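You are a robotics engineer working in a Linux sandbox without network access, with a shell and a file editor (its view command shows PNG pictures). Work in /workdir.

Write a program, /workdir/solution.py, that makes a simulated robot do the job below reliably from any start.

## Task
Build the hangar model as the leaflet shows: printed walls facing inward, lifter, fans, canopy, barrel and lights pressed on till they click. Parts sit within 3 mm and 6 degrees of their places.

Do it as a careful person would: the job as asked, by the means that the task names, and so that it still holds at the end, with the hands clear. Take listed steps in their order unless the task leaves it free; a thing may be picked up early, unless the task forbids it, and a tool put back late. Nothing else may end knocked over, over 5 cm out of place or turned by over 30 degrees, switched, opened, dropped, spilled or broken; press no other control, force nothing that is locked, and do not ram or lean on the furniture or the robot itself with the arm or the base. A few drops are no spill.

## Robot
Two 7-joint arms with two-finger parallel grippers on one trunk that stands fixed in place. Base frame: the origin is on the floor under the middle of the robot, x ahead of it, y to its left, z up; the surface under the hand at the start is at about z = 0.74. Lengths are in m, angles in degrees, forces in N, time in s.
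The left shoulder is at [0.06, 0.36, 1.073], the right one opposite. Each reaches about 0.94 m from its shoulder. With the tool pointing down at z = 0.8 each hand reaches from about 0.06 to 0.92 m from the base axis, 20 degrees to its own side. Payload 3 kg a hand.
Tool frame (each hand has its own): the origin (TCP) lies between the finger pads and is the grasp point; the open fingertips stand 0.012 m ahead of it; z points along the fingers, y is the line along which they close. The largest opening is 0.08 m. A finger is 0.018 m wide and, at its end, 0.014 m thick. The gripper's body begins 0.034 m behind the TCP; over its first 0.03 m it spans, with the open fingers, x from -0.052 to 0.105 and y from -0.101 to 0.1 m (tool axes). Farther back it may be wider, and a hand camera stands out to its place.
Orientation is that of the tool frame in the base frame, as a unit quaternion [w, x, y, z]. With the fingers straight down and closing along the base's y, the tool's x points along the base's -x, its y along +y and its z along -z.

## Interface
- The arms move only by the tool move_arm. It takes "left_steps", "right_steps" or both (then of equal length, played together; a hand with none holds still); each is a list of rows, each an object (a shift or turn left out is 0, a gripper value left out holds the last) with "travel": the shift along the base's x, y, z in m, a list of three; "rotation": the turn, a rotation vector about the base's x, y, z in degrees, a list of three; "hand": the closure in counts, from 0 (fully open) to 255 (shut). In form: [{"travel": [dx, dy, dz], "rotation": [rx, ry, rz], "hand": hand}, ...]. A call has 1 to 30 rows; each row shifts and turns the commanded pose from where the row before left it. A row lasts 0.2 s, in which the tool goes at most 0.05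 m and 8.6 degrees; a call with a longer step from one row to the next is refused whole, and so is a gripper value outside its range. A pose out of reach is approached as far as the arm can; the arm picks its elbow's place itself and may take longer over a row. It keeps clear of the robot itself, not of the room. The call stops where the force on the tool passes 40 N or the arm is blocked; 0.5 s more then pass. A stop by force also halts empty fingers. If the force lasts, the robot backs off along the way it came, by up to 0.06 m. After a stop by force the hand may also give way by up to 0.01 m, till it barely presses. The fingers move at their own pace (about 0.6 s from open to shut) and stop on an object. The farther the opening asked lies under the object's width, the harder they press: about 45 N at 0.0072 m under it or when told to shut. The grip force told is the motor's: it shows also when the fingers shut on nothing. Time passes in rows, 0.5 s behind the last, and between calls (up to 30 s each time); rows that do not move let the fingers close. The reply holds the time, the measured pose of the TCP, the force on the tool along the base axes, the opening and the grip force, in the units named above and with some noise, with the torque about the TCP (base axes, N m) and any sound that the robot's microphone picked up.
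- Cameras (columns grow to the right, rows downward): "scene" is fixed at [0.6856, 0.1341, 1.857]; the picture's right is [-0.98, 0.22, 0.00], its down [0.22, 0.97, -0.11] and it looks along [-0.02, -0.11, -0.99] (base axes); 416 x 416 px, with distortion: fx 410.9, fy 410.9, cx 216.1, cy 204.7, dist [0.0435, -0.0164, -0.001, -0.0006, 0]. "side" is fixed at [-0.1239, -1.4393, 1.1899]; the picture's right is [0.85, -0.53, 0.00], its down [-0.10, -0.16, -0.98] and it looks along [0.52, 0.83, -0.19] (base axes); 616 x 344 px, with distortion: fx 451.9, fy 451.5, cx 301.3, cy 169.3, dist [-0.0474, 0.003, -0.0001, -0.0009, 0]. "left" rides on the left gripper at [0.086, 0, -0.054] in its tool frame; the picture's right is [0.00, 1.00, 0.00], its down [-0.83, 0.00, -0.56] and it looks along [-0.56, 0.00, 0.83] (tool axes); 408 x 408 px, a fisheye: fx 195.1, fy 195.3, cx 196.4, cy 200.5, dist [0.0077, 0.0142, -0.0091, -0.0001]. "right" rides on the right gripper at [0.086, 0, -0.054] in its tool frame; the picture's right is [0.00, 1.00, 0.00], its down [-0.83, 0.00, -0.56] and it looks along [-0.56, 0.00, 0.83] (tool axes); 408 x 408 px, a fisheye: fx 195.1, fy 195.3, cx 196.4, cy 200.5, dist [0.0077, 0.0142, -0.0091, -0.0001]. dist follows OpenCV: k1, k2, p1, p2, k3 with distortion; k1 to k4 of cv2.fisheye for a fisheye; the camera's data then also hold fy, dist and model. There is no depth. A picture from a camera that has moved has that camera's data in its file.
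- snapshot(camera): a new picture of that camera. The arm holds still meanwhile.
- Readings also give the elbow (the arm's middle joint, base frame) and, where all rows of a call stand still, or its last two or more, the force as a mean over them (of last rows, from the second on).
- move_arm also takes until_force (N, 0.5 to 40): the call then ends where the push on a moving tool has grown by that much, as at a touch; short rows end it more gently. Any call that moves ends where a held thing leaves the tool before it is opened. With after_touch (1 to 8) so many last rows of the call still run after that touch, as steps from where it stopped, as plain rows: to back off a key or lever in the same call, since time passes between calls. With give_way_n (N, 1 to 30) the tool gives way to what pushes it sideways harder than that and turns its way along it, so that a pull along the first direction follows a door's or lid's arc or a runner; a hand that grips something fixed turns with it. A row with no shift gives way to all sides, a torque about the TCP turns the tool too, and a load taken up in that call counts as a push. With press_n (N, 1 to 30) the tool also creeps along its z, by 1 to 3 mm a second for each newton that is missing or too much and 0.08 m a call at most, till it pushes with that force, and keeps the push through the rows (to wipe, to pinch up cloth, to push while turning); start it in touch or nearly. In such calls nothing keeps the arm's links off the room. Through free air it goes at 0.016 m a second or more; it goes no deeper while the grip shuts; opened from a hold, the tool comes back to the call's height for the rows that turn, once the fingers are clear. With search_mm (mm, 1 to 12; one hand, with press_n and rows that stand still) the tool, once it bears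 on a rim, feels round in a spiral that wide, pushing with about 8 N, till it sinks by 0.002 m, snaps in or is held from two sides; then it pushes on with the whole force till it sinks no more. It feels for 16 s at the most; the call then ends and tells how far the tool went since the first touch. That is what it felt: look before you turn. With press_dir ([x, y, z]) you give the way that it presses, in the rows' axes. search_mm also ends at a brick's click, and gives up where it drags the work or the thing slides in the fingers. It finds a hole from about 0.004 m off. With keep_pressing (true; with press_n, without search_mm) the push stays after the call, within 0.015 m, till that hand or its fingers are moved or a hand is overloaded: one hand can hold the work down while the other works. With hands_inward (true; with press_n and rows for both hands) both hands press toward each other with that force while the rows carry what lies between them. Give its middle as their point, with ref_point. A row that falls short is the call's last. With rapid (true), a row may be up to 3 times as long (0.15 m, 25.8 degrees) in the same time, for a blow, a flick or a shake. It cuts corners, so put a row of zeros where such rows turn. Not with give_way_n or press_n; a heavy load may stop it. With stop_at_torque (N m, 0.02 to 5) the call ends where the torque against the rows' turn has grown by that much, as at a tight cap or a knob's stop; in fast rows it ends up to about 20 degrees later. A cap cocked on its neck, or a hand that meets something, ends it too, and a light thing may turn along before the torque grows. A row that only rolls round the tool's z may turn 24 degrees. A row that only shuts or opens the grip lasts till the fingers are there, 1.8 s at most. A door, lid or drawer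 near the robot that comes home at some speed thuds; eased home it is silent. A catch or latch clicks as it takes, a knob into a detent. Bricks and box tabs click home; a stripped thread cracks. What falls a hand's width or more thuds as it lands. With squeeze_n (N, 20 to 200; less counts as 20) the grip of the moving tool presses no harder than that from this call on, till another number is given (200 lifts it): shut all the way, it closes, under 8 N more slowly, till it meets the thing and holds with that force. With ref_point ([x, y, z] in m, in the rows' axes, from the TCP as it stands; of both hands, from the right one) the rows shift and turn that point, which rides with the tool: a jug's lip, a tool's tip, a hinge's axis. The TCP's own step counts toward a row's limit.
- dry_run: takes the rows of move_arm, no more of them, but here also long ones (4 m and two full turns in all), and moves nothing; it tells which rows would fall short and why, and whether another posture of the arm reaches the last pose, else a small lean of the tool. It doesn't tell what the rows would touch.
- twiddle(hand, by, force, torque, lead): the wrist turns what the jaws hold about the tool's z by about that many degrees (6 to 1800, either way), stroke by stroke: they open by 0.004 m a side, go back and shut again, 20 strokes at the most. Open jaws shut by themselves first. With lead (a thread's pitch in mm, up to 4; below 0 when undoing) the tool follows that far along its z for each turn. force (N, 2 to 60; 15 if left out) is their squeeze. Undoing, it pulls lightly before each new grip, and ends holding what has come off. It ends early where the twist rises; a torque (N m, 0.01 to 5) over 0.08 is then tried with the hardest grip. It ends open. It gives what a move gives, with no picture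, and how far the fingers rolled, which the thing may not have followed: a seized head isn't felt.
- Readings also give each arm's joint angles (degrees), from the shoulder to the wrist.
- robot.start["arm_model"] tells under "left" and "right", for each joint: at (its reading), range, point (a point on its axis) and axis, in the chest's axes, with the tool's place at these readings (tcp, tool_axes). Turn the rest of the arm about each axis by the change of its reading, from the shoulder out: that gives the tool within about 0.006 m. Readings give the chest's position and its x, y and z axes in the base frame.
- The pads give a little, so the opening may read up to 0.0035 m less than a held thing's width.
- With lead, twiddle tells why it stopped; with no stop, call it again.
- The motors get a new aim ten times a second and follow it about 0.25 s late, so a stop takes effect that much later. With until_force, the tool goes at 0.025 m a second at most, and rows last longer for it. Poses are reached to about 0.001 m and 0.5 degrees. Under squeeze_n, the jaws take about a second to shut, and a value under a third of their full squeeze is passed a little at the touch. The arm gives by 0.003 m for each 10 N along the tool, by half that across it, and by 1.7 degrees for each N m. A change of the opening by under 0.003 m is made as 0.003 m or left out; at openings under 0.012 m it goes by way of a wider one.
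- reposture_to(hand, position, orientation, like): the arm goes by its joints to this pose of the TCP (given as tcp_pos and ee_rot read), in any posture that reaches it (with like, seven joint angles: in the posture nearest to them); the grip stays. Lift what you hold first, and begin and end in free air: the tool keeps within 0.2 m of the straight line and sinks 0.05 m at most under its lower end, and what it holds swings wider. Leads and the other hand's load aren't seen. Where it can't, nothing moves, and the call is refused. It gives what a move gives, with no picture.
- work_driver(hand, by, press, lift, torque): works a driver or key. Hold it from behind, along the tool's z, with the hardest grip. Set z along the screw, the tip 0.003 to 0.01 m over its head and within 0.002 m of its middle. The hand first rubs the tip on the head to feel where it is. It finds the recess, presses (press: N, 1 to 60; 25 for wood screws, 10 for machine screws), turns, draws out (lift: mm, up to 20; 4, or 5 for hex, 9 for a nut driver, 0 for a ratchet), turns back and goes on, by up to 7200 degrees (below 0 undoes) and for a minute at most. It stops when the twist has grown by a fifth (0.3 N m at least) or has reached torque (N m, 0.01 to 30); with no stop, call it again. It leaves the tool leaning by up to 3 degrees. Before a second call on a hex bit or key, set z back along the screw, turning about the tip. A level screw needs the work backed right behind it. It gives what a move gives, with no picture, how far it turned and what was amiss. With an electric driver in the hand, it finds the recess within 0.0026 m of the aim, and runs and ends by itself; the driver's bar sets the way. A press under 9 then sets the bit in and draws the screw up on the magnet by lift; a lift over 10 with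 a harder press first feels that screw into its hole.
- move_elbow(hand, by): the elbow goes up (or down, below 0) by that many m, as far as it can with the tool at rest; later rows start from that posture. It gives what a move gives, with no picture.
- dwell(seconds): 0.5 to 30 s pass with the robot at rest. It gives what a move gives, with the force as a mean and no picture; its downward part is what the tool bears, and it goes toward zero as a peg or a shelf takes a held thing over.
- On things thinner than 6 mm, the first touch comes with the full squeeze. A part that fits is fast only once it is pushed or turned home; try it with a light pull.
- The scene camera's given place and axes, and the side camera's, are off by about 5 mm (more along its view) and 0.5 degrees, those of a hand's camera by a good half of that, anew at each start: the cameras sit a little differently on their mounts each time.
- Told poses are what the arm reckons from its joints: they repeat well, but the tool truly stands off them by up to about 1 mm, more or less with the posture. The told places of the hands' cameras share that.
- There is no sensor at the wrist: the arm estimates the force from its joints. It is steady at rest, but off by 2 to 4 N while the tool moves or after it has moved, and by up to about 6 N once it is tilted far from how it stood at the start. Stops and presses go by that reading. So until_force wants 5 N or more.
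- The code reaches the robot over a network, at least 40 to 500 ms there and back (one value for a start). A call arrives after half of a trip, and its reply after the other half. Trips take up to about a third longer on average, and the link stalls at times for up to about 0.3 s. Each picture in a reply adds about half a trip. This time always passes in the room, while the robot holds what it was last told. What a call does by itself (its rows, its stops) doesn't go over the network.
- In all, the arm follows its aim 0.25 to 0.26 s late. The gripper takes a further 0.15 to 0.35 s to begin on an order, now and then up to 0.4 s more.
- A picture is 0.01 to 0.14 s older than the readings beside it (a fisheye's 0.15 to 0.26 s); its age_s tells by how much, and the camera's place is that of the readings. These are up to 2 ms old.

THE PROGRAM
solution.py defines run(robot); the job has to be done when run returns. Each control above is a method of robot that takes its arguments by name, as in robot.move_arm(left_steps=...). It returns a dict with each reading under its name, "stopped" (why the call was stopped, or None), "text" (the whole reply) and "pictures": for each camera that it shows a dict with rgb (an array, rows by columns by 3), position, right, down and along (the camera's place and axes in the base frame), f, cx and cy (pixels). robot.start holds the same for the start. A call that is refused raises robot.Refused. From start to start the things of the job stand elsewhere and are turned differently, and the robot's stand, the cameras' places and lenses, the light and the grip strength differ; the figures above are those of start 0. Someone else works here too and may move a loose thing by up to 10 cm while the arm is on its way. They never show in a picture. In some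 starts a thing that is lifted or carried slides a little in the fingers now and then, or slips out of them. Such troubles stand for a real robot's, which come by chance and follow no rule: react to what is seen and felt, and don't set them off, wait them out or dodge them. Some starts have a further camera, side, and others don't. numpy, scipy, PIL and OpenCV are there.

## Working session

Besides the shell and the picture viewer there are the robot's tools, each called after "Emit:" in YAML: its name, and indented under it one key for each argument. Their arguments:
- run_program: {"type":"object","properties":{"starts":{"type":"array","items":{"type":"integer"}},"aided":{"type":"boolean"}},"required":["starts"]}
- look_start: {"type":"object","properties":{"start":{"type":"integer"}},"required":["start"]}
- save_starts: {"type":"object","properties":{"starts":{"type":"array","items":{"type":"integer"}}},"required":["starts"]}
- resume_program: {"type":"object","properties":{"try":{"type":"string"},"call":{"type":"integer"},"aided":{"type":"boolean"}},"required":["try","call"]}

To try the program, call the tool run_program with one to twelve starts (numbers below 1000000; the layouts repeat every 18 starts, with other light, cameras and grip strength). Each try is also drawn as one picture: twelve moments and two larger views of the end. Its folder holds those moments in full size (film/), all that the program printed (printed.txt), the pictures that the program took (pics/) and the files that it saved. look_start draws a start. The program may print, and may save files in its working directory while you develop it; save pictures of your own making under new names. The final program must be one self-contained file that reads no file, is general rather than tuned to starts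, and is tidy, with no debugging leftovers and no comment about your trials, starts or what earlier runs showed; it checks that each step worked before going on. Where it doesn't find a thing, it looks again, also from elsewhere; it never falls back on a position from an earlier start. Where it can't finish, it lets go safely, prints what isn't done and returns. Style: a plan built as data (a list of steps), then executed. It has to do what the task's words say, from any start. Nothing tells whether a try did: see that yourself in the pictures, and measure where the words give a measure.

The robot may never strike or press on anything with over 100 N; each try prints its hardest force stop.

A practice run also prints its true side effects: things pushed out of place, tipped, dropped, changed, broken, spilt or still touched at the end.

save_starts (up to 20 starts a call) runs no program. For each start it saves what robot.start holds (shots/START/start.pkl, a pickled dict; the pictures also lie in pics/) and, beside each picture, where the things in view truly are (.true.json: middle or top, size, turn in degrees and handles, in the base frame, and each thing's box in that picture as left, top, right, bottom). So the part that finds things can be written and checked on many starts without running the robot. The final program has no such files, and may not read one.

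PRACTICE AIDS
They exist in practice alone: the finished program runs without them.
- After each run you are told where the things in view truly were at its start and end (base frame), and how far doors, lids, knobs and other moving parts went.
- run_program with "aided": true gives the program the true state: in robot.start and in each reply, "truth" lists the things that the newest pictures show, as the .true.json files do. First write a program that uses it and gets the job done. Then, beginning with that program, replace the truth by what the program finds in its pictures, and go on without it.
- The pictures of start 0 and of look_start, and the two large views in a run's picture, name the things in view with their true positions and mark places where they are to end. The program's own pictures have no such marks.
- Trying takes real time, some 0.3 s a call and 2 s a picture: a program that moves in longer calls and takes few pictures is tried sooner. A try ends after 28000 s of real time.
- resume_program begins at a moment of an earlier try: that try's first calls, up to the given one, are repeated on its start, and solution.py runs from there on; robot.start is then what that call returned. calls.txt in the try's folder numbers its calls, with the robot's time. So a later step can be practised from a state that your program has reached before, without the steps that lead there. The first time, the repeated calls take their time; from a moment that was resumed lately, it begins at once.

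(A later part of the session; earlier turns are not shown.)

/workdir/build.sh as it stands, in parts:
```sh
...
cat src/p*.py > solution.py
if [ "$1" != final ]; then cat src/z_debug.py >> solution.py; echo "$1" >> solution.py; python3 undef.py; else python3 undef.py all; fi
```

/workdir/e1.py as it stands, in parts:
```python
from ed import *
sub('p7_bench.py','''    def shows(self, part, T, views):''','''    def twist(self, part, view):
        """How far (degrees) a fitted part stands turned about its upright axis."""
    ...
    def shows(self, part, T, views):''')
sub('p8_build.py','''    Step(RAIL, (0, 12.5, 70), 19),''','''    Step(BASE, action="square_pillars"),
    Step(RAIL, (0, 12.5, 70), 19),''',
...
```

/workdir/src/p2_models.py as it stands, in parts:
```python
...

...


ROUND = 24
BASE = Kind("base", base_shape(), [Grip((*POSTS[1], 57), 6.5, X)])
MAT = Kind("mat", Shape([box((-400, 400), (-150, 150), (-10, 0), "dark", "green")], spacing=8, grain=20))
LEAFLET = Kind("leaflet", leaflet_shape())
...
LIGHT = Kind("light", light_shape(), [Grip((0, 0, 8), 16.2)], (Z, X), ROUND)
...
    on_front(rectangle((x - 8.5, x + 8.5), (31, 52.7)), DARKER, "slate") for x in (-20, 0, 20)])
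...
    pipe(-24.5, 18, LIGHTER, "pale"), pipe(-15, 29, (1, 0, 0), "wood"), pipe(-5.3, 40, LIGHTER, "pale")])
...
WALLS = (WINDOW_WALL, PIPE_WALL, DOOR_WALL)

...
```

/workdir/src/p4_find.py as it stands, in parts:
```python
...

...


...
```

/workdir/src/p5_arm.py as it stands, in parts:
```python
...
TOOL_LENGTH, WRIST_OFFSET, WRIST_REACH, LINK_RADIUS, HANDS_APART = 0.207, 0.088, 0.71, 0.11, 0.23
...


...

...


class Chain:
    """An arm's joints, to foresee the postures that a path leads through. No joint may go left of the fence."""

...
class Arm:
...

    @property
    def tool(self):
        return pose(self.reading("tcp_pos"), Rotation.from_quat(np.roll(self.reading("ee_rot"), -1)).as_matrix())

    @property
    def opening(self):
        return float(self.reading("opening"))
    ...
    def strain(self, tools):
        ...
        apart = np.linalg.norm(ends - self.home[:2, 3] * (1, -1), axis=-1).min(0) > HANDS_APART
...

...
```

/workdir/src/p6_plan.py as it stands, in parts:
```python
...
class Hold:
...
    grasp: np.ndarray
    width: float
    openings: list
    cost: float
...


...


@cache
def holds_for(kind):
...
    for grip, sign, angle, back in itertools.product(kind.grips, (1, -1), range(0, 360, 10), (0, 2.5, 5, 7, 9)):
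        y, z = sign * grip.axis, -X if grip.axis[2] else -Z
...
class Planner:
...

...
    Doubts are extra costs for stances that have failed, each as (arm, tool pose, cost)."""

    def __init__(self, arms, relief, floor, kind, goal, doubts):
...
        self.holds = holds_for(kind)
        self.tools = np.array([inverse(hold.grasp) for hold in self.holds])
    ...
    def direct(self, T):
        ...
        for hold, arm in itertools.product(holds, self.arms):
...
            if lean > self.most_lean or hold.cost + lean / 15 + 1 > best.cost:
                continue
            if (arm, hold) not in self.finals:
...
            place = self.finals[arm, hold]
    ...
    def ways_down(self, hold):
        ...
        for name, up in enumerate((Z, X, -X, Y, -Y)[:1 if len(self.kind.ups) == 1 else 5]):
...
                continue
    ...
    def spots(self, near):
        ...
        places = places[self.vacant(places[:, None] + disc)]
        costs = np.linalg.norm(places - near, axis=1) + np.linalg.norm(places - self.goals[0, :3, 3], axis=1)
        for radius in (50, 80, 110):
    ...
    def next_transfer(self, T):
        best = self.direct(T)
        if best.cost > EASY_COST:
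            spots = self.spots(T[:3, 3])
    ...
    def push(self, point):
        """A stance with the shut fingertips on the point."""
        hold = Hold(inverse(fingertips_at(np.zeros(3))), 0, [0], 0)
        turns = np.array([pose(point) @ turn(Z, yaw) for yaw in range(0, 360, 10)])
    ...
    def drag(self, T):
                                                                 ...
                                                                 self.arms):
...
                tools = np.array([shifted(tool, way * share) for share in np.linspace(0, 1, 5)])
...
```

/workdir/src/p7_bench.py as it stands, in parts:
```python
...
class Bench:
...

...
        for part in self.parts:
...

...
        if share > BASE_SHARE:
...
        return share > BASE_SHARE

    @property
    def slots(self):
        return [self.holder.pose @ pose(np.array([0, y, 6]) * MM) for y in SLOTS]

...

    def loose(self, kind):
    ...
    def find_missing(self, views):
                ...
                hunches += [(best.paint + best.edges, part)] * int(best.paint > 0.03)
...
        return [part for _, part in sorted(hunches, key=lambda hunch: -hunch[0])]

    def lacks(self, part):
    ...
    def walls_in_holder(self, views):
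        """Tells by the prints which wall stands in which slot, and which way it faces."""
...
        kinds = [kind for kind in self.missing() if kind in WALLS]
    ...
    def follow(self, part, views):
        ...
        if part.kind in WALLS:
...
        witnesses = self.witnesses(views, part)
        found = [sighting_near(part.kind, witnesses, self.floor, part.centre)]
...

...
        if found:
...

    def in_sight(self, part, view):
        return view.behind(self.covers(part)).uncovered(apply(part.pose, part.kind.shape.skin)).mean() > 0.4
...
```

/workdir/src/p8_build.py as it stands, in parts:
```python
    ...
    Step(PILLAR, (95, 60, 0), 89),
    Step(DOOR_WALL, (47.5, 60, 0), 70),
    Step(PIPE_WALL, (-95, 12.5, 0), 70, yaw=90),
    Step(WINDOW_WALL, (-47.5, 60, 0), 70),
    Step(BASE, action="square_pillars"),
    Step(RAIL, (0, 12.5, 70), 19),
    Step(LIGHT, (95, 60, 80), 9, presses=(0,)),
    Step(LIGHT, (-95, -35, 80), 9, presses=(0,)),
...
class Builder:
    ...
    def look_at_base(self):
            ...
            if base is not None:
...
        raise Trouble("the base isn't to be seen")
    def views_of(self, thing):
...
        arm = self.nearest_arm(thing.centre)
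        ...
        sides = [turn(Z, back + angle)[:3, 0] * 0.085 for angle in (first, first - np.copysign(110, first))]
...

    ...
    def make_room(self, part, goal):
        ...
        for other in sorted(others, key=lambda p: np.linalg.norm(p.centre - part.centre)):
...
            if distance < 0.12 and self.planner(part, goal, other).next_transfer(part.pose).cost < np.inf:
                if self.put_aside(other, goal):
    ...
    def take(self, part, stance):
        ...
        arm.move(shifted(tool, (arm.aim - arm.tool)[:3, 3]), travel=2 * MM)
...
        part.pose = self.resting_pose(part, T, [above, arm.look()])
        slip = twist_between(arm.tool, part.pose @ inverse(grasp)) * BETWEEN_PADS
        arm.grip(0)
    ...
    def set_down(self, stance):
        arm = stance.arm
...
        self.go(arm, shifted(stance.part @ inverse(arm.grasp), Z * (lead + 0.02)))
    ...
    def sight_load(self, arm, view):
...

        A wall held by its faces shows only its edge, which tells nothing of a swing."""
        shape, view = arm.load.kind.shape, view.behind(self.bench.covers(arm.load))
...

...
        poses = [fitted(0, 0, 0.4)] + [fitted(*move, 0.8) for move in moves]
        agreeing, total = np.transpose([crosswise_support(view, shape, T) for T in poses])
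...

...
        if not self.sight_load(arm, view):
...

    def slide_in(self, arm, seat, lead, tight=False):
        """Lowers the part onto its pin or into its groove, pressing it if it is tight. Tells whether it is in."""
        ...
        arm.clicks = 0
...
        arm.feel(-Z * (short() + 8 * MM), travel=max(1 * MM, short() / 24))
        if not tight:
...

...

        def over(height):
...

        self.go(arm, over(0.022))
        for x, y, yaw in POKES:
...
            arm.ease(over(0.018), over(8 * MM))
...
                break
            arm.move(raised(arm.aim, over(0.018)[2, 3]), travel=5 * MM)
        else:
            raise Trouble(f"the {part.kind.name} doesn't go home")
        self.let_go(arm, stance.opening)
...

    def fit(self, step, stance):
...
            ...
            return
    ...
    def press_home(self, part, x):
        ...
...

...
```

```bash
cd /workdir; python3 - <<'EOF'
from ed import *
s=open('src/p2_models.py').read()
s=s.replace('''WINDOW_WALL = Kind("window wall", wall_shape("pale", [
    on_front(rectangle((x - 8.5, x + 8.5), (31, 52.7)), DARKER, "slate") for x in (-20, 0, 20)]), WALL_GRIPS)
PIPE_WALL = Kind("pipe wall", wall_shape("leaf", [
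    pipe(-24.5, 18, LIGHTER, "pale"), pipe(-15, 29, (1, 0, 0), "wood"), pipe(-5.3, 40, LIGHTER, "pale")]), WALL_GRIPS)
DOOR_WALL = Kind("door wall", wall_shape("orange", [
    on_front(rectangle((-23.5, 23.5), (0.2, 51)), GREYER, "pale")]), WALL_GRIPS)
''','''WINDOW_WALL = wall_kind("window wall", "pale", [
    on_front(rectangle((x - 8.5, x + 8.5), (31, 52.7)), DARKER, "slate") for x in (-20, 0, 20)])
PIPE_WALL = wall_kind("pipe wall", "leaf", [
    pipe(-24.5, 18, LIGHTER, "pale"), pipe(-15, 29, (1, 0, 0), "wood"), pipe(-5.3, 40, LIGHTER, "pale")])
DOOR_WALL = wall_kind("door wall", "orange", [on_front(rectangle((-23.5, 23.5), (0.2, 51)), GREYER, "pale")])
''').replace('''ROUND = 24
WALL_GRIPS = [Grip((x, 0, 56), 3, cost=abs(x) / 30) for x in (0, -20, 20)]
''','''def wall_kind(name, ground, prints):
    return Kind(name, wall_shape(ground, prints), [Grip((x, 0, 56), 3, cost=abs(x) / 30) for x in (0, -20, 20)], (Y, -Y))


ROUND = 24
''')
open('src/p2_models.py','w').write(s)

s=open('src/p4_find.py').read()
s+='''

def fallen_poses(kind, witnesses, floor, place):
    """Fits for a wall that has fallen near this place, where it may lean on anything."""
    shape, rng, views = kind.shape, np.random.default_rng(1), [witness.view for witness in witnesses]
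    for T in [T for up in kind.ups for T in guesses(kind, up, witnesses, floor, square_round(place, 0.15), 6, rng)]:
        for step in np.linspace(8, 1, 12) * MM:
            tries = [T] + [shifted(swung(T, 1.5 * noise[:3] / shape.radius, apply(T, shape.centre)), noise[3:])
                           for noise in rng.normal(0, step, (40, 6))]
            T = tries[paint_score(witnesses, shape, np.array(tries), 400)[0].argmax()]
        for S in T @ quarter_turns(shape):
            yield fit_edges(views, shape, S, reaches=(12, 10, 8, 6, 4, 3, 2, 1.5))[0]


def quarter_turns(shape):
    return np.array([swung(np.eye(4), Y * k * np.pi / 2, shape.centre) for k in range(4)])
'''
open('src/p4_find.py','w').write(s)

sub('p5_arm.py','''class Chain:
''','''def fingertips_at(point, yaw=0.0, pitch=0.0):
    """The tool's pose with the lowest part of its fingertips at the point."""
    return tool_pose(point, yaw, pitch) @ pose(-Z * FINGERTIP - X * np.sign(pitch) * 9 * MM)


class Chain:
''')

sub('p6_plan.py','''    """A way to hold a kind of part: the part's pose in the tool's axes."""
    grasp: np.ndarray
    width: float
    openings: list
    cost: float


@cache
def holds_for(kind):
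    holds = []
''','''    """A way to hold a kind of part: the part's pose in the tool's axes. For a pinch the fingers go to the ground."""
    grasp: np.ndarray
    width: float
    openings: list
    cost: float
    pinch: bool = False


def pinches(shape):
    """A lying wall is taken between its top and bottom edges, with the very ends of the fingers."""
    for face, yaw, x, pitch in itertools.product((90, -90), (0, 180), (0, 20, -20), (15, 0, -15, -35, -45, -55)):
        tool = pose(shape.centre) @ turn(X, face) @ turn(Z, yaw) @ fingertips_at(X * x * MM, 0, pitch)
        yield Hold(inverse(tool), 2 * shape.centre[2], [FULL_OPENING], abs(x) / 60, True)


@cache
def holds_for(kind):
    holds = list(pinches(kind.shape)) if kind in WALLS else []
''',
'''    Doubts are extra costs for stances that have failed, each as (arm, tool pose, cost)."""

    def __init__(self, arms, relief, floor, kind, goal, doubts):
        self.arms, self.relief, self.floor, self.kind, self.goal, self.doubts = arms, relief, floor, kind, goal, doubts
''','''    The goal is a place in the model, or else several stopping places, where the tool may lean more.
    Doubts are extra costs for stances that have failed, each as (arm, tool pose, cost)."""

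    def __init__(self, arms, relief, floor, kind, goal, doubts):
        self.arms, self.relief, self.floor, self.kind, self.doubts = arms, relief, floor, kind, doubts
        self.goals, self.most_lean = goal @ kind.symmetries[:kind.fold], 31 if goal.ndim == 2 else MOST_LEAN
''',
'''            lean = np.degrees(np.arccos(np.clip(-hold.grasp[2, 2], -1, 1)))
            if lean > 31 or''','''            lean = np.degrees(np.arccos(np.clip(-self.goals[:, 2, :3] @ hold.grasp[2, :3], -1, 1).max()))
            if lean > self.most_lean or''',
'''                goals = self.goal @ self.kind.symmetries[:self.kind.fold]
                self.finals[arm, hold] = self.stance(arm, hold, goals)''','''                self.finals[arm, hold] = self.stance(arm, hold, self.goals)''',
'''            if abs(up @ closing) > 0.1 or up @ outward < 0.3:''','''            if abs(up @ closing) > 0.1 or up @ outward < 0.3 or (self.kind in WALLS and not up[1]):''',
'self.goal[:3, 3], axis=1)','self.goals[0, :3, 3], axis=1)',
'if best.cost > EASY_COST and self.kind not in WALLS:','if best.cost > EASY_COST:',
'inverse(tool_pose(Z * FINGERTIP))','inverse(fingertips_at(np.zeros(3)))',
'tool = tool_pose(point, yaw, pitch) @ pose(-Z * FINGERTIP - X * np.sign(pitch) * 9 * MM)','tool = fingertips_at(point, yaw, pitch)')
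sub('p5_arm.py','TOUCH_FORCE = 8\n','TOUCH_FORCE, MOST_LEAN = 8, 56\n',
'''        return np.where((stretch < WRIST_REACH) & (stretch > 0.24) & (twist < 152 - lean / 2) & (lean < 56) & apart,
                        cost, np.inf)''','''        within = (stretch < WRIST_REACH) & (stretch > 0.24) & (twist < 152 - lean / 2) & (lean < MOST_LEAN)
        return np.where(within & apart, cost, np.inf)''')

sub('p7_bench.py','''    def move_base(self, T):
        for part in self.parts:
            if part.built:
                part.pose = T @ inverse(self.base.pose) @ part.pose
        self.base.pose = T
''','''    def move(self, support, T):
        """Notes a new pose of the holder, or of the base with what is built on it."""
        for part in self.parts:
            if part.built and support is self.base:
                part.pose = T @ inverse(support.pose) @ part.pose
        support.pose = T

    def measure(self, support, views, *but):
        """Measures the base or the holder anew. Tells whether it shows."""
        covers = [part.cover for part in self.parts if part not in but]
        height = PLATE_Z if support is self.base else self.mat.pose[2, 3]
        T, share = fit_edges([view.behind(covers) for view in views], support.kind.shape, support.pose,
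                             level_at(height, 1 * MM, 0.002), (6, 4, 3, 2, 1.5))
        if share > BASE_SHARE:
            self.move(support, T)
        return share > BASE_SHARE

    @property
    def slots(self):
        return [self.holder.pose @ pose(np.array([0, y, 6]) * MM) for y in SLOTS]

    def slot_poses(self, wall, turns):
        """The wall's poses in the free slots, facing either way and turned by so many quarters in its plane."""
        shape = wall.kind.shape
        stands = [shifted(T, Z * np.ptp(shape.corners @ T[2, :3]) / 2 - shape.centre) for T in quarter_turns(shape)]
        poses = [slot @ way @ stands[k] for slot in self.slots for way in HOLDER.symmetries for k in turns]
        others = [other for other in self.parts if other is not wall and other.kind in WALLS]
        return np.reshape([T for T in poses if all(np.linalg.norm(apply(T, shape.centre) - other.centre) > 0.03
                                                   for other in others)], (-1, 4, 4))
''',
'slots, choices = [self.holder.pose @ pose(np.array([0, y, 6]) * MM) for y in SLOTS], []','slots, choices = self.slots, []',
'''            return self.shows(part, part.pose, views)
        witnesses = self.witnesses(views, part)''','''            return (part.upright and self.shows(part, part.pose, views)) or self.follow_wall(part, views)
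        witnesses = self.witnesses(views, part)''',
'''    def in_sight(self, part, view):''','''    def follow_wall(self, wall, views):
        """Finds a wall that has fallen, or that stands in a slot any way round."""
        shape, witnesses = wall.kind.shape, self.witnesses(views, wall)
        clear = [witness.view for witness in witnesses]
        poses = list(fallen_poses(wall.kind, witnesses, self.floor, wall.centre))
        if self.measure(self.holder, views, wall):
            starts = [shifted(T, self.holder.pose[:3, 0] * x * MM)
                      for T in self.slot_poses(wall, range(4)) for x in range(-10, 11, 5)]
            poses += [fit_edges(clear, shape, T, resting(shape, T))[0] for T in starts]
        found = [seen for seen in (self.sighting(wall, T, views) for T in poses) if seen.sound]
        if found:
            wall.pose = max(found, key=lambda seen: seen.quality + print_score(clear, shape, seen.pose) / 300).pose
        return bool(found)

    def in_sight(self, part, view):''',
'''        return [part for _, part in sorted(hunches, key=lambda hunch: -hunch[0])]
''','''        for kind in set(self.missing()) & set(WALLS) if self.holder else ():
            hunches.append((0, Thing(kind, pose((self.holder.pose + self.base.pose)[:3, 3] / 2))))
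        return [part for _, part in sorted(hunches, key=lambda hunch: -hunch[0])]
''')
sub('p4_find.py','''    @property
    def cover(self):''','''    @property
    def upright(self):
        return self.pose[2, 2] > 0.99

    @property
    def cover(self):''')

sub('p8_build.py','return self.bench.move_base(base)','return self.bench.move(self.bench.base, base)',
'bench.move_base(arm.tool @ grasp)','bench.move(base, arm.tool @ grasp)',
'''        """Pictures from two sides and from above; one of them shows an end of a lying part."""''',
'''        """Pictures from two sides and from above. They show an end of a lying part, and a turned wall's print."""''',
'''        return [self.look_from(arm, above + side) for side in sides + [0]]''',
'''        front = thing.pose[:3, 1] * (-0.04, -0.04, 0) * (thing.kind in WALLS and not thing.upright)
        return [self.look_from(arm, above + side) for side in sides + [front]]''',
'''            distance = np.linalg.norm(other.centre - [part.centre, goal[:3, 3]], axis=1).min() - other.kind.shape.radius
''','''            ends = np.vstack([part.centre, goal[..., :3, 3]])
            distance = np.linalg.norm(other.centre - ends, axis=1).min() - other.kind.shape.radius
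''',
'''        part.pose = self.resting_pose(part, T, [above, arm.look()])
''','''        if stance.hold.pinch:
            arm.feel(-Z * 3 * MM, 6, 0.6 * MM)
        part.pose = self.resting_pose(part, T, [above, arm.look()])
''',
'lead = SLOT_DEPTH * (arm.load.kind in WALLS)','lead = SLOT_DEPTH * (arm.load.kind in WALLS and abs(stance.part[2, 1]) < 0.1)',
'A wall shows only its edge, which','A wall held by its faces shows only its edge, which',
'''        moves = list(itertools.product(range(-6, 16, 3), [0] if arm.load.kind in WALLS else range(-16, 17, 8)))
''','''        edge_on = arm.load.kind in WALLS and not arm.source.hold.pinch
        moves = list(itertools.product(range(-6, 16, 3), [0] if edge_on else range(-16, 17, 8)))
''',
'''        self.sight_base(arm.look())''','''        self.bench.measure(self.bench.base, [arm.look()])''',
'''        self.sight_base(view)
        return self.bench.twist''','''        self.bench.measure(self.bench.base, [view])
        return self.bench.twist''',
'''        arm.settle(shifted(seat @ inverse(arm.grasp), Z * (lead + 2 * MM)), arm.grasp[:3, 3])
''','''        shape, up = arm.load.kind.shape, seat[2, :3]
        foot = shape.centre - up * np.ptp(shape.corners @ up) / 2
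        arm.settle(shifted(seat @ inverse(arm.grasp), Z * (lead + 2 * MM)), apply(arm.grasp, foot))
''',
'''    Step(WINDOW_WALL, (-47.5, 60, 0), 70),
    Step(PIPE_WALL, (-95, 12.5, 0), 70, yaw=90),
    Step(DOOR_WALL, (47.5, 60, 0), 70),
''','''    Step(DOOR_WALL, (47.5, 60, 0), 70),
    Step(PIPE_WALL, (-95, 12.5, 0), 70, yaw=90),
    Step(WINDOW_WALL, (-47.5, 60, 0), 70),
''',
'''POKES = [(0, 0, 0), (0, 0, 0), (1.3, 0, 0), (-1.3, 0, 0), (0, 1.1, 0), (0, -1.1, 0), (0, 0, 0.6), (0, 0, -0.6)]''',
'''POKES = [(0, 0, 0), (0, 0, 0), (1.3, 0, 0), (-1.3, 0, 0), (0, 1, 0), (0, -1, 0), (0, 0, 0.6), (0, 0, -0.6),
         (0, 2, 0), (0, -2, 0)]''')
between('p8_build.py','    def sight_base(self','    def slide_in(self','''    def sight(self, arm, support):
        """Measures the part in the hand and what it goes onto in one picture."""
        view, part = arm.look(), arm.load
        if not self.sight_load(arm, view):
            raise Trouble(f"the {part.kind.name} has shifted in the fingers")
        if not self.bench.measure(support, [view.behind([(part.kind.shape, view.tool @ arm.grasp)])], part):
            raise Trouble(f"the {support.kind.name} isn't where it was")

''')
between('p8_build.py','    def fit(self','        if arm.clicks or any(','''    def insert(self, stance, support, lead, tight=False):
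        """Puts the part in the hand onto the base or into the holder, and lets go of it."""
        arm, part, place = stance.arm, stance.arm.load, inverse(support.pose) @ stance.part

        def over(height):
            return shifted(support.pose @ place @ inverse(arm.grasp), Z * (lead + height))

        self.go(arm, over(0.022))
        for x, y, yaw in POKES:
            self.sight(arm, support)
            arm.ease(over(0.018), over(8 * MM))
            self.sight(arm, support)
            if self.slide_in(arm, support.pose @ place @ pose((x * MM, y * MM, 0)) @ turn(Z, yaw), lead, tight):
                break
            arm.move(raised(arm.aim, over(0.018)[2, 3]), travel=5 * MM)
        else:
            raise Trouble(f"the {part.kind.name} doesn't go home")
        self.let_go(arm, stance.opening)
        part.pose = support.pose @ place

    def fit(self, step, stance):
        arm, part = stance.arm, stance.arm.load
        self.insert(stance, self.bench.base, step.lead * MM, bool(step.presses))
        view, part.built = arm.look(), True
        self.bench.measure(self.bench.base, [view])
''')
between('p8_build.py','        transfer = self.plan(part, goal, Planner.next_transfer)','        return part.built','''        fallen = part.kind in WALLS and not part.upright
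        if fallen:  # A flat wall is first stood on its side in the holder, and from there on its foot.
            flat = abs(part.pose[2, 1]) > 0.6 or part.pose[2, 2] < -0.3
            goal = self.bench.slot_poses(part, (1, 3) if flat else (0,))
        transfer = self.plan(part, goal, Planner.next_transfer)
        if not transfer:
            self.make_room(part, goal)
            return False
        self.pick(part, transfer.pick)
        if not transfer.final:
            self.set_down(transfer.place)
        elif fallen:
            self.insert(transfer.place, self.bench.holder, SLOT_DEPTH)
        else:
            self.fit(step, transfer.place)
''')
sub('z_debug.py','"calibrate", "find_base")','"calibrate", "find_base", "fallen_poses", "follow_wall", "sighting")','set_down fit let_go','set_down fit insert let_go')
EOF
cat ed.py | head -30; ./build.sh final; sed -n 1,14p t28.py
```

```text
def sub(f,*prs):
    s=open('/workdir/src/'+f).read()
    for a,b in zip(prs[::2],prs[1::2]):
        assert s.count(a)==1,(f,s.count(a),a); s=s.replace(a,b)
    open('/workdir/src/'+f,'w').write(s)
def between(f,a,b,new):
    s=open('/workdir/src/'+f).read(); i=s.index(a); j=s.index(b,i) if b else len(s)
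    open('/workdir/src/'+f,'w').write(s[:i]+new+s[j:])
unused globals ['finger_shape', 'run']
unused methods ['carry', 'draw_nearer', 'square_pillars']
long lines [362]
# regression: locate on logged study triples vs truth
exec(open('t23.py').read().split("if __name__=='__main__':\n")[0])
import re,time
def bench_of(v):
    b=Bench([T for k,T,_ in v.things if k is BASE][0])
    for k,T,bu in v.things:
        t=Thing(k,T.copy(),bu)
        if k is MAT: b.mat=t
        elif k is LEAFLET: b.leaflet=t
        elif k is HOLDER: b.holder=t
        elif k is not BASE: b.parts.append(t)
    return b
if __name__=='__main__':
 for pat in sys.argv[1:]:
```

```bash
cd /workdir; python3 - <<'EOF'
from ed import *
sub('p2_models.py','''    return Kind(name, wall_shape(ground, prints), [Grip((x, 0, 56), 3, cost=abs(x) / 30) for x in (0, -20, 20)], (Y, -Y))
''','''    grips = [Grip((x, 0, 56), 3, cost=abs(x) / 30) for x in (0, -20, 20)]
    return Kind(name, wall_shape(ground, prints), grips, (Y, -Y))
''')
EOF
cat > t54.py <<'EOF'
exec(open('t28.py').read().split("if __name__=='__main__':\n for")[0])
def St(x): return "%s%s c%.1f"%(x.arm.hand,P(x.tool@turn(Y,180)),x.cost)
def Tr(x): return "T%.1f %s > %s %s"%(x.cost,St(x.pick),St(x.place),x.final) if x.pick else "NONE"
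if __name__=='__main__':
  ims=[]
  for r,c in (('022_start64',518),('018_start24',715)):
    V=Views(r); vs=[V[k] for k in [k for k in range(len(V)) if V.raw[k]['call']>c][1:4]]
    b=bench_of(vs[0]); w=b.loose(PIPE_WALL)[0]; t0=time.time()
    print(b.follow(w,vs),P(w.pose),w.centre,b.sighting(w,w.pose,vs).paint,b.sighting(w,w.pose,vs).edges,'%.1fs'%(time.time()-t0))
    B=load(rundir('022_start64')+'/trouble518.pkl'); B.bench=b; B.doubts=[]
    for a in B.arms: a.load=None; a.chain.fence=b.middle[1]+TABLE_HALF_WIDTH-LINK_RADIUS
    b.parts.remove(b.loose(DOOR_WALL)[0])
    for _ in range(4):
        flat = abs(w.pose[2, 1]) > 0.6 or w.pose[2, 2] < -0.3
        t0=time.time(); t=B.planner(w,b.slot_poses(w,(1,3) if flat else (0,))).next_transfer(w.pose); print('  ',Tr(t),'%.1fs'%(time.time()-t0))
        if not t.pick: break
        w.pose=t.place.part
        if w.upright: break
EOF
python3 t54.py
```

```text
True (684.4 80.2 756.1 y-31.7 t78.1) [0.7027 0.108  0.7631] 0.41590781462529336 0.6827730424233699 27.0s
   T16.2 right(686.3 114.5 780.3 y140.7 t29.4) c4.2 > right(457.4 21.1 757.0 y45.0 t35.0) c1.8 False 1.0s
   T8.9 left(428.0 -8.4 756.8 y-135.0 t45.0) c2.1 > left(660.8 184.9 818.6 y180.0 t45.0) c3.4 True 0.9s
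   T7.1 left(645.9 160.2 818.8 y-90.0 t49.9) c2.0 > left(645.9 207.1 814.7 y-89.9 t40.1) c1.7 True 0.8s
True (703.9 162.4 771.3 y156.2 t103.5) [0.7181 0.1922 0.7634] 0.15459748670830403 0.8624307145255224 27.1s
   NONE 0.2s
```

```bash
cd /workdir; python3 - <<'EOF'
from ed import *
sub('z_debug.py','RESUME = None\n','RESUME = None\nONLY = globals().get("ONLY")\nDROP = globals().get("DROP")\n',
'''        del PLAN[:int(RESUME.split("state")[1].split("_")[0])]
''','''        del PLAN[:int(RESUME.split("state")[1].split("_")[0])]
        if ONLY: PLAN[:] = [ALL[k] for k in ONLY]
''',
'_run = run\n','''_fit2 = Builder.fit
def fit2(self, step, stance):
    if DROP and step.kind.name in DROP:
        f, dz = DROP.pop(step.kind.name); arm = stance.arm
        A, B = raised(arm.aim, 0.93 + dz), raised(stance.tool, 0.93 + dz); ps = arm.between(A, B, 0.003)
        arm.move(A, ps[int(f * (len(ps) - 1))]); arm.grip(0.02); arm.grip(0); log("DROPPED"); raise Trouble("dropped")
    return _fit2(self, step, stance)
Builder.fit = fit2
_run = run
''')
sub('p4_find.py','''            yield fit_edges(views, shape, S, reaches=(12, 10, 8, 6, 4, 3, 2, 1.5))[0]''','''            yield fit_edges(views, shape, S, reaches=(12, 10, 8, 6, 4, 3, 2, 1.5))''','def fallen_poses(','def fallen_fits(')
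sub('p7_bench.py','poses = list(fallen_poses(','fits = list(fallen_fits(',
'''            poses += [fit_edges(clear, shape, T, resting(shape, T))[0] for T in starts]
        found = [seen for seen in (self.sighting(wall, T, views) for T in poses) if seen.sound]
''','''            fits += [fit_edges(clear, shape, T, resting(shape, T)) for T in starts]
        found = [self.sighting(wall, T, views) for T, _ in sorted(fits, key=lambda fit: -fit[1])[:20]]
        found = [seen for seen in found if seen.sound]
''')
sub('z_debug.py','fallen_poses','fallen_fits')
EOF
cat build.sh; cp runs/022_start64/trouble518.pkl runs/022_start64/state10_518.pkl; ./build.sh 'RESUME="runs/022_start64/state10_518.pkl"; ONLY=(10,11)'; grep -n "^RESUME\|^ONLY" solution.py
```

```text
#!/bin/sh
# build.sh [final] | build.sh 'RESUME="runs/009_start1/state3.pkl"'
cd /workdir
cat src/p*.py > solution.py
if [ "$1" != final ]; then cat src/z_debug.py >> solution.py; echo "$1" >> solution.py; python3 undef.py; else python3 undef.py all; fi
2310:RESUME = None
2311:ONLY = globals().get("ONLY")
2435:RESUME="runs/022_start64/state10_518.pkl"; ONLY=(10,11)
```

Emit:
resume_program:
  try: "022_start64"
  call: 518
  aided: true

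```text
start 64: the program ran to its end; ended at 2501 s after 556 calls; force stops 1, the hardest at 40 N; side effects: none; picture: runs/027_start64/film.png
truly, at the start (base frame, m): grooved pillar middle [0.588, 0.287, 0.785], turned -63.0 degrees; grooved pillar middle [0.544, -0.007, 0.785], turned -31.0 degrees; grooved pillar middle [0.53, 0.191, 0.785], turned -84.0 degrees; grooved pillar middle [0.54, -0.056, 0.785], turned -85.0 degrees; door wall panel middle [0.646, 0.185, 0.79], turned -90.0 degrees; pipe wall panel middle [0.698, 0.185, 0.79], turned -90.0 degrees; window wall panel middle [0.75, 0.185, 0.79], turned -90.0 degrees; corner rail middle [0.736, -0.365, 0.755], turned -90.0 degrees; warning light middle [0.735, -0.501, 0.748], turned -7.0 degrees; warning light middle [0.611, -0.395, 0.76], turned 171.0 degrees; lifter hull middle [0.573, -0.292, 0.763], turned -100.0 degrees; cockpit canopy middle [0.625, -0.507, 0.753], turned -90.0 degrees; fuel barrel middle [0.862, -0.44, 0.751], turned -54.0 degrees; lift fan middle [0.548, -0.196, 0.756], turned 44.0 degrees; lift fan middle [0.618, -0.45, 0.756], turned -90.0 degrees; slotted wall holder middle [0.698, 0.185, 0.76], turned -90.0 degrees
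truly, at the end (base frame, m): grooved pillar middle [0.725, 0.005, 0.801], turned -90.0 degrees; grooved pillar middle [0.63, 0.005, 0.801], turned -91.0 degrees; grooved pillar middle [0.725, -0.185, 0.801], turned -180.0 degrees; grooved pillar middle [0.725, -0.09, 0.801], turned -90.0 degrees; door wall panel middle [0.725, -0.138, 0.8], turned -90.0 degrees; pipe wall panel middle [0.751, 0.185, 0.796], turned 179.0 degrees; window wall panel middle [0.724, -0.042, 0.8], turned -90.0 degrees; corner rail middle [0.737, -0.365, 0.755], turned -90.0 degrees; warning light middle [0.736, -0.501, 0.748], turned -8.0 degrees; warning light middle [0.613, -0.395, 0.76], turned 171.0 degrees; lifter hull middle [0.641, -0.118, 0.779], turned -90.0 degrees; cockpit canopy middle [0.641, -0.122, 0.793], turned -90.0 degrees; fuel barrel middle [0.685, -0.04, 0.781], turned 11.0 degrees; lift fan middle [0.6, -0.1, 0.778], turned 24.0 degrees; lift fan middle [0.682, -0.1, 0.778], turned 103.0 degrees
#680 trouble: the pipe wall doesn't go home
#699 trouble: there is no way to take the pipe wall
#712 trouble: there is no way to take the pipe wall
#736 trouble: the fingers missed the pipe wall
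#778 trouble: the holder isn't where it was
#854 trouble: the left arm: stopped in row 7 (left hand): the held thing left the tool; the commanded pose is now the measured one
#887 trouble: the pipe wall isn't where it was
#1034 trouble: the pipe wall doesn't go home
Not done: the pipe wall isn't fitted; the pipe wall didn't get to its place
calls 1074 views 147 clock 2501.4 real 1395 cpu 352
```

```bash
cd /workdir; ./lg.sh 027 545 1100 150 | grep -e " = T[0-9]" -e "= NONE" -e TROUBLE -e " plan " -e " drag" -e " insert" | sed -E 's/\[\[\[.*//' | cut -c1-140; ./lg.sh 027 590 625 130 | grep -v "^ *\[" | grep -v "^$"
```

```text
#560 plan pipe wall(684.2 80.2 756.2 y-32.0 t78.0) 
#564 = T14.8 right(686.1 114.5 780.3 y-39.7 t29.8) c2.7 op80 > right(453.9 16.4 757.0 y-135.0 t35.0) c1.8 op80 False 0.4s
#589 plan pipe wall(412.9 26.4 741.3 y-134.5 t89.3) 
#591 = T8.9 left(421.5 -13.1 756.6 y46.2 t45.0) c2.2 op80 > left(662.0 186.0 817.4 y0.9 t45.0) c3.4 op80 True 0.9s
#600 insert left(662.0 186.0 817.4 y0.9 t45.0) c3.4 op80 holder(699.1 186.5 748.8 y90.9 t0.0) 0.014
#680 TROUBLE the pipe wall doesn't go home
#699 plan pipe wall(413.6 24.9 740.8 y-134.3 t89.1) 
#699 plan pipe wall(413.6 24.9 740.8 y-134.3 t89.1) 
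 [ 0. 0. 0. 1000. ]]] drag
#699 TROUBLE there is no way to take the pipe wall
#712 plan pipe wall(413.5 25.5 740.9 y-134.4 t88.8) 
#712 plan pipe wall(413.5 25.5 740.9 y-134.4 t88.8) 
 [ 0. 0. 0. 1000. ]]] drag
#712 TROUBLE there is no way to take the pipe wall
#725 plan pipe wall(413.6 25.5 741.2 y-134.6 t88.9) 
#727 = T10.0 left(422.1 -13.9 756.7 y46.6 t44.9) c2.7 op80 > left(663.1 187.5 817.6 y-0.0 t45.0) c3.9 op80 True 0.7s
#736 TROUBLE the fingers missed the pipe wall
#760 plan pipe wall(434.1 5.6 741.6 y-125.7 t89.7) 
#764 = T9.9 left(448.8 -32.3 756.2 y54.0 t45.3) c2.1 op80 > left(663.9 188.2 817.5 y-0.6 t45.0) c4.5 op80 True 0.8s
#774 insert left(663.9 188.2 817.5 y-0.6 t45.0) c4.5 op80 holder(701.1 187.8 748.9 y89.4 t0.0) 0.014
#778 TROUBLE the holder isn't where it was
#797 plan pipe wall(436.8 7.7 743.2 y-126.2 t84.7) 
#801 = T11.0 left(475.4 5.4 762.4 y-131.2 t41.8) c2.7 op80 > left(662.7 187.1 818.1 y-0.2 t45.0) c4.9 op80 True 0.9s
#810 insert left(662.7 187.1 818.1 y-0.2 t45.0) c4.9 op80 holder(699.9 187.0 749.5 y89.8 t0.0) 0.014
#854 TROUBLE the left arm: STOP7 the held thing left the tool; the commanded pose is now the measured one
#887 TROUBLE the pipe wall isn't where it was
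#941 plan pipe wall(605.5 149.6 762.5 y-0.0 t89.1) 
#943 = T5.5 left(605.8 183.4 778.0 y-179.0 t38.6) c1.7 op80 > left(685.4 183.6 801.1 y-180.0 t35.0) c1.4 op80 True 0.6s
#952 insert left(685.4 183.6 801.1 y-180.0 t35.0) c1.4 op80 holder(699.7 183.8 750.0 y90.1 t0.1) 0.014
#1034 TROUBLE the pipe wall doesn't go home
#1052 plan pipe wall(605.3 148.9 762.2 y-0.2 t89.0) 
#1054 = T6.0 left(605.8 182.6 777.7 y-179.2 t39.0) c2.2 op80 > left(737.7 183.6 801.1 y-180.0 t35.0) c1.5 op80 True 0.6s
#1063 insert left(737.7 183.6 801.1 y-180.0 t35.0) c1.5 op80 holder(699.9 183.6 750.0 y90.0 t0.1) 0.014
#591 = T8.9 left(421.5 -13.1 756.6 y46.2 t45.0) c2.2 op80 > left(662.0 186.0 817.4 y0.9 t45.0) c3.4 op80 True 0.9s
#591 pick pipe wall(412.9 26.4 741.3 y-134.5 t89.3) left(421.5 -13.1 756.6 y46.2 t45.0) c2.2 op80
#592 . l 4 [0. 0. 0.] hand=0 -> [500.1 -55.8 819.4] F [-0.5, -0.1, 1.1] op80.0 
#593 . l 28 [-78.19 43.04 -23.06] -> [422.1 -13.3 796. ] F [1.7, -1.1, 0.3] op80.0 
#594 resting_pose pipe wall(412.9 26.4 741.3 y-134.5 t89.3) (412.9 26.4 741.3 y-134.5 t89.3) [v17]
#594 = True 0.2s
#594 = (413.5 26.2 741.2 y-134.5 t89.3) 0.4s
#595 . l 17 [ 0.05 0.02 -36.56] uf=11 -> [422.2 -13.4 759.8] F [0.6, -1.2, 0.1] op80.0 
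#596 . l 4 [-0.05 0.12 -3.36] -> [422.1 -13.4 756.1] F [0.5, -0.7, 1.5] op80.0 
#597 . l 6 [ 0. 0. -3.] uf=6 -> [421.9 -13.4 755.5] F [0.1, -0.2, 2.4] op80.0 STOP6 force
#598 resting_pose pipe wall(412.9 26.4 741.3 y-134.5 t89.3) (413.5 26.2 741.2 y-134.5 t89.3) [v17 v18]
#598 = True 0.2s
#598 = (413.3 26.1 741.0 y-134.5 t89.3) 0.6s
#599 . l 4 [0. 0. 0.] hand=255 -> [422.1 -13.3 755.5] F [0.4, -0.5, 1.5] op66.7 
#600 . l 6 [ 0. 0. 25.] -> [421.9 -13.3 780.3] F [-0.4, -0.9, -2.8] op66.7 
#600 insert left(662.0 186.0 817.4 y0.9 t45.0) c3.4 op80 holder(699.1 186.5 748.8 y90.9 t0.0) 0.014
#601 . l 29 [239.63 198.9 72.93] -> [661.5 185.6 853.4] F [0.1, -0.5, 1.2] op66.7 
#602 load v19 [-0.04 0.35 0.11 | -0.04 0.28 0.04] True
#602 fit measure holder (699.4 184.9 750.4 y90.0 t0.4) [-1.66 -0.28 1.62 | 0.36 -0.03 -0.82] 0.45
#603 . l 8 [ 0.63 -1.5 -12.19] uf=11 -> [661.8 184.6 841.3] F [1.9, -1.5, 3.0] op66.7 
#604 load v20 [-0.03 0.25 0.05 | -0.01 0.02 -0.01] True
#604 fit measure holder (698.0 184.8 750.2 y90.1 t0.1) [-0.03 1.39 -0.19 | -0.27 0.03 0.04] 0.45
#604 slide_in left (646.0 218.8 796.8 y-3.2 t90.0) 0.014 False
#605 . l 7 [-1.14 -0.52 -6.57] uf=11 -> [661. 183.7 834.6] F [1.7, -1.3, 3.0] op66.7 
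#606 . l 9 [-0.31 0.34 0.12] uf=11 -> [661.4 183.7 835.4] F [1.9, -0.9, 3.5] op66.7 
#607 . l 9 [-0.44 0.23 -0.4 ] uf=11 -> [660.9 184.2 835. ] F [1.1, 1.2, 1.5] op66.7 
#608 . l 25 [ 0. 0. -24.29] uf=8 -> [661. 184.2 832.8] F [1.2, 0.3, 3.0] op66.7 STOP7 force
#608 = False 0.0s
#609 . l 6 [ 0. 0. 18.08] -> [661. 184.4 850.5] F [1.6, -0.6, -0.6] op66.7 
#610 load v21 [0.01 0.01 0.03 | 0.00 -0.04 -0.01] True
#610 fit measure holder (698.2 184.7 750.1 y90.1 t0.1) [-0.09 -0.19 -0.17 | 0.01 -0.04 0.00] 0.46
#611 . l 8 [ 0.3 -0.48 -10.2 ] uf=11 -> [660.9 184.5 840.1] F [1.3, -0.6, 1.0] op66.7 
#612 load v22 [0.01 -0.19 -0.09 | -0.03 0.16 0.05] True
#612 fit measure holder (698.1 185.2 750.0 y90.1 t0.1) [0.40 0.05 -0.06 | -0.07 -0.01 -0.03] 0.46
#612 slide_in left (646.1 219.1 796.6 y-48.6 t89.9) 0.014 False
#613 . l 7 [ 0.09 0.05 -5.66] uf=11 -> [661. 184.1 834.8] F [1.5, 0.7, 1.4] op66.7 
#614 . l 9 [-0.01 0.4 -0.33] uf=11 -> [661. 184.1 834.3] F [2.4, -1.5, 2.1] op66.7 
#615 . l 9 [-0.01 0.27 0.08] uf=11 -> [660.9 184.1 835.2] F [1.6, -0.7, 3.1] op66.7 
#616 . l 9 [ 0.05 0.27 -0.46] uf=11 -> [661. 184.1 834.8] F [0.6, 0.1, 1.1] op66.7 
#617 . l 9 [-0.01 0.22 -0.18] uf=11 -> [660.9 185.5 834.7] F [0.0, -0.9, 2.9] op66.7 
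#618 . l 9 [ 0.04 -0.48 -0.13] uf=11 -> [661.3 184.5 834.6] F [1.1, 0.2, 3.2] op66.7 
#619 . l 25 [ 0. 0. -24.18] uf=8 -> [661.5 184.4 832.7] F [1.1, -1.1, 2.2] op66.7 STOP7 force
#619 = False 0.0s
#620 . l 6 [ 0. 0. 17.93] -> [661.1 184.7 850.8] F [0.2, 0.7, -2.0] op66.7 
#621 load v23 [-0.02 0.01 0.03 | 0.03 -0.06 -0.03] True
#621 fit measure holder (698.1 185.0 750.1 y90.0 t0.2) [-0.20 0.08 0.10 | 0.11 0.04 -0.04] 0.46
#622 . l 8 [-0.2 -0.27 -9.84] uf=11 -> [661. 185. 840.8] F [1.5, 0.6, 2.8] op66.7 
#623 load v24 [0.02 -0.20 -0.03 | -0.04 0.04 0.04] True
#623 fit measure holder (698.2 184.8 750.3 y90.2 t0.2) [-0.12 -0.13 0.25 | -0.01 -0.01 0.19] 0.45
#623 slide_in left (646.2 218.6 798.3 y-12.9 t90.0) 0.014 False
#624 . l 7 [-0.36 -0.4 -4.53] uf=11 -> [660. 183.6 836.1] F [0.9, 0.7, 0.7] op66.7 
#625 . l 9 [0.57 0.43 0.15] uf=11 -> [660.8 184.2 836.4] F [0.7, -0.7, 2.2] op66.7 
```

```bash
cd /workdir; sed -i 's/if isinstance(x, np.ndarray): return P(x) if x.shape == (4, 4) else str(x \/ MM)/if isinstance(x, np.ndarray): return P(x) if x.shape == (4, 4) else "poses" if x.ndim > 2 else str(x \/ MM)/' src/z_debug.py; cat > t55.py <<'EOF'
exec(open('rv.py').read())
import sys
V=Views(sys.argv[1])
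n=0
for k in range(len(V)):
    r=V.raw[k]
    if r['held'] and r['held'][0] is KINDS[sys.argv[2]+' wall'] and r['tag']=='sight':
        n+=1
        if n%int(sys.argv[3]): continue
        t=[t for t in r['truth'] if sys.argv[2] in t['name']]; h=[t for t in r['truth'] if 'holder' in t['name']]
        T=r['tool']@r['held'][1]; c=apply(T,PIPE_WALL.shape.centre)
        print(k,r['call'],np.round(c/MM,1),'lean %.1f'%np.degrees(np.arcsin(T[2,1])),[(x['centre'],x['yaw'],x['tilt'],x['foot_top_z']) for x in t],[x['centre'] for x in h])
save([whole(V[int(k)],500,label='v'+k) for k in sys.argv[4:]],2)
EOF
python3 t55.py '027*' pipe 6 18 22; ./lg.sh 027 1063 1075 130 | grep -v "^ *\[" | grep -v "^$"
```

```text
24 623 [646.9 185.3 818.8] lean 0.4 [([0.647, 0.185, 0.818], 89.0, 90, [0.778, 0.859])] [[0.698, 0.185, 0.76]]
30 648 [647.1 184.4 818.2] lean 0.1 [([0.648, 0.184, 0.818], 179.0, 90, [0.777, 0.858])] [[0.698, 0.185, 0.76]]
36 667 [647.7 183.8 818.6] lean 0.4 [([0.648, 0.184, 0.818], -3.0, 90, [0.778, 0.859])] [[0.698, 0.185, 0.76]]
73 815 [646.9 184.9 817.8] lean 0.5 [([0.648, 0.186, 0.817], 168.0, 90, [0.777, 0.858])] [[0.698, 0.185, 0.76]]
79 841 [645.8 184.3 818. ] lean -0.0 [([0.646, 0.185, 0.817], 153.0, 90, [0.777, 0.858])] [[0.698, 0.185, 0.76]]
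119 956 [699.5 183.5 818.9] lean -0.2 [([0.7, 0.184, 0.819], -57.0, 90, [0.778, 0.859])] [[0.7, 0.185, 0.76]]
125 980 [699.7 182.7 818.1] lean -0.0 [([0.7, 0.184, 0.818], -69.0, 90, [0.777, 0.858])] [[0.7, 0.184, 0.76]]
131 1006 [699.8 183.2 818.2] lean -0.1 [([0.7, 0.185, 0.818], -2.0, 90, [0.777, 0.858])] [[0.7, 0.184, 0.76]]
137 1029 [699.9 183.7 818.5] lean 0.4 [([0.7, 0.185, 0.818], -22.0, 90, [0.778, 0.859])] [[0.7, 0.184, 0.76]]
#1063 . l 6 [ 0. 0. 25.] -> [606.4 182.9 799.5] F [2.9, 0.2, -1.2] op67.0 
#1063 insert left(737.7 183.6 801.1 y-180.0 t35.0) c1.5 op80 holder(699.9 183.6 750.0 y90.0 t0.1) 0.014
#1064 . l 20 [135.06 1.48 36.92] -> [741. 183.6 836.6] F [1.9, 0.3, 2.6] op67.0 
#1065 load v145 [-0.04 0.81 0.07 | 0.16 -0.20 -0.15] True
#1065 fit measure holder (699.5 183.4 749.8 y90.0 t0.2) [-0.21 0.36 -0.18 | -0.19 -0.00 -0.09] 0.47
#1066 . l 9 [ -0.45 0.53 -14.08] uf=11 -> [741.2 184.3 822.7] F [0.3, -0.2, 1.3] op67.0 
#1067 load v146 [-0.02 0.06 0.05 | -0.01 -0.04 -0.00] True
#1067 fit measure holder (700.2 183.8 749.6 y90.2 t0.0) [0.43 -0.64 -0.18 | 0.13 0.09 0.22] 0.44
#1067 slide_in left (752.3 150.0 796.2 y124.3 t90.0) 0.014 False
#1068 . l 7 [-0.95 0.6 -6.75] uf=11 -> [739.9 184.8 815.8] F [1.0, -1.9, 1.3] op67.0 
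#1069 . l 25 [ 0. 0. -24.01] uf=8 -> [740. 184.8 800.4] F [1.8, -2.3, 3.1] op67.0 STOP21 force
#1069 = True 0.0s
#1069 let_go left 0.08
#1070 . l 4 [0. 0. 0.] hand=0 -> [740. 184.9 800.4] F [1.7, -2.0, 2.6] op80.0 
#1071 . l 7 [ 0. 0. 48.] -> [739.6 184.7 848.1] F [1.4, 0.4, -0.8] op80.0 
#1071 free_hands
#1072 . l 6 [ 0. 0. 27.53] -> [739.4 184.9 876. ] F [0.7, -0.5, -2.1] op80.0 
#1073 . l 17 [-218.38 175.32 256.97] -> [ 520.7 359.7 1133.4] F [0.8, -1.2, -0.9] op80.0 
#1074 . l repo 0 0.0 hand=left position=[0.519956, 0.360024, 1.1329] orientation=[0, 0, 1, 0] like=[7.728202621814334, -17.6251157
```

View /workdir/v/a.png

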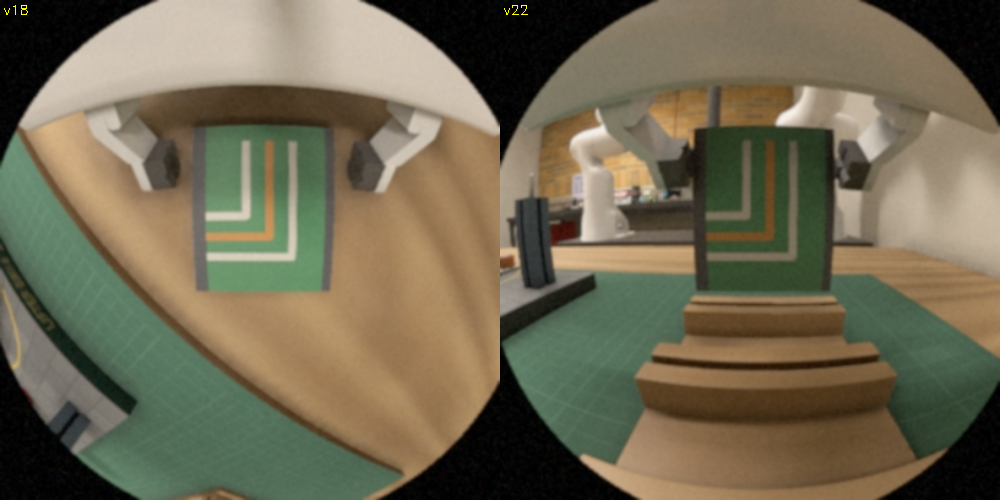

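```bash
cd /workdir; L() { ./lg.sh 027 $1 $2 125 | grep -v "^ *\[" | grep -v "^$" | grep -v "resting_pose\|= True"; echo; }; L 731 736; L 775 778; L 850 854
```

```text
#731 . l 17 [ 0.25 1.31 -37.21] uf=11 -> [422.1 -13.3 759.6] F [-0.3, -2.8, 1.9] op79.7 
#732 . l 4 [-0.15 -0.39 -3.01] -> [421.9 -13.7 756.8] F [0.6, -1.4, -0.2] op79.7 
#733 . l 6 [ 0. 0. -3.] uf=6 -> [421.7 -13.9 756.3] F [0.1, -1.6, 1.1] op79.7 STOP5 force
#734 = (413.6 25.6 740.2 y-134.7 t88.1) 0.4s
#735 . l 4 [0. 0. 0.] hand=255 -> [420.9 -15.2 758.1] F [-0.1, -1.6, 5.8] op0.0 
#736 . l 4 [0. 0. 0.] hand=0 -> [420.7 -15.2 758.2] F [1.7, -2.0, -0.4] op80.0 
#736 TROUBLE the fingers missed the pipe wall
#736 free_hands

#775 . l 29 [215.1 222.37 73.56] -> [664.4 189.5 853.6] F [2.7, -0.5, 1.7] op66.7 
#776 load v63 [0.01 -0.15 0.02 | -0.04 -0.04 0.00] True
#776 fit measure holder (702.2 184.8 749.7 y90.1 t0.1) [-3.01 -1.17 0.77 | 0.05 -0.04 0.68] 0.40
#777 . l 9 [ 1.19 -3.38 -13.21] uf=11 -> [665.2 185.3 840.9] F [2.7, 0.5, 2.1] op66.7 
#778 load v64 [-0.12 0.84 0.24 | 0.00 -0.91 -0.00] True
#778 fit measure holder (702.0 184.7 750.1 y90.2 t0.1) [-0.07 0.23 0.40 | -0.10 0.06 0.11] 0.35
#778 TROUBLE the holder isn't where it was
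#778 free_hands

#850 . l 6 [ 0. 0. 17.82] -> [658.6 185.4 850.9] F [2.8, -0.7, -1.2] op66.7 
#851 load v82 [0.00 0.06 -0.02 | -0.00 0.04 -0.03] True
#851 fit measure holder (698.5 184.8 750.1 y90.1 t0.1) [0.08 -0.02 -0.00 | -0.15 -0.03 0.01] 0.47
#852 . l 8 [ 0.4 -0.31 -10.09] uf=11 -> [658.8 185. 840.8] F [0.6, -1.5, 4.3] op66.7 
#853 load v83 [-0.01 -0.02 0.01 | 0.01 -0.01 0.01] True
#853 fit measure holder (698.1 184.7 749.9 y90.1 t0.1) [-0.06 0.33 -0.22 | 0.02 -0.03 0.01] 0.49
#853 slide_in left (647.3 150.6 796.5 y161.3 t90.0) 0.014 False
#854 . l 7 [ 1.66 0.36 -6.29] uf=11 -> [660.7 184.9 834.4] F [1.4, -0.9, 2.0] op51.2 STOP7 the held thing left the tool; the 
#854 TROUBLE the left arm: STOP7 the held thing left the tool; the commanded pose is now the measured one
#854 free_hands
```

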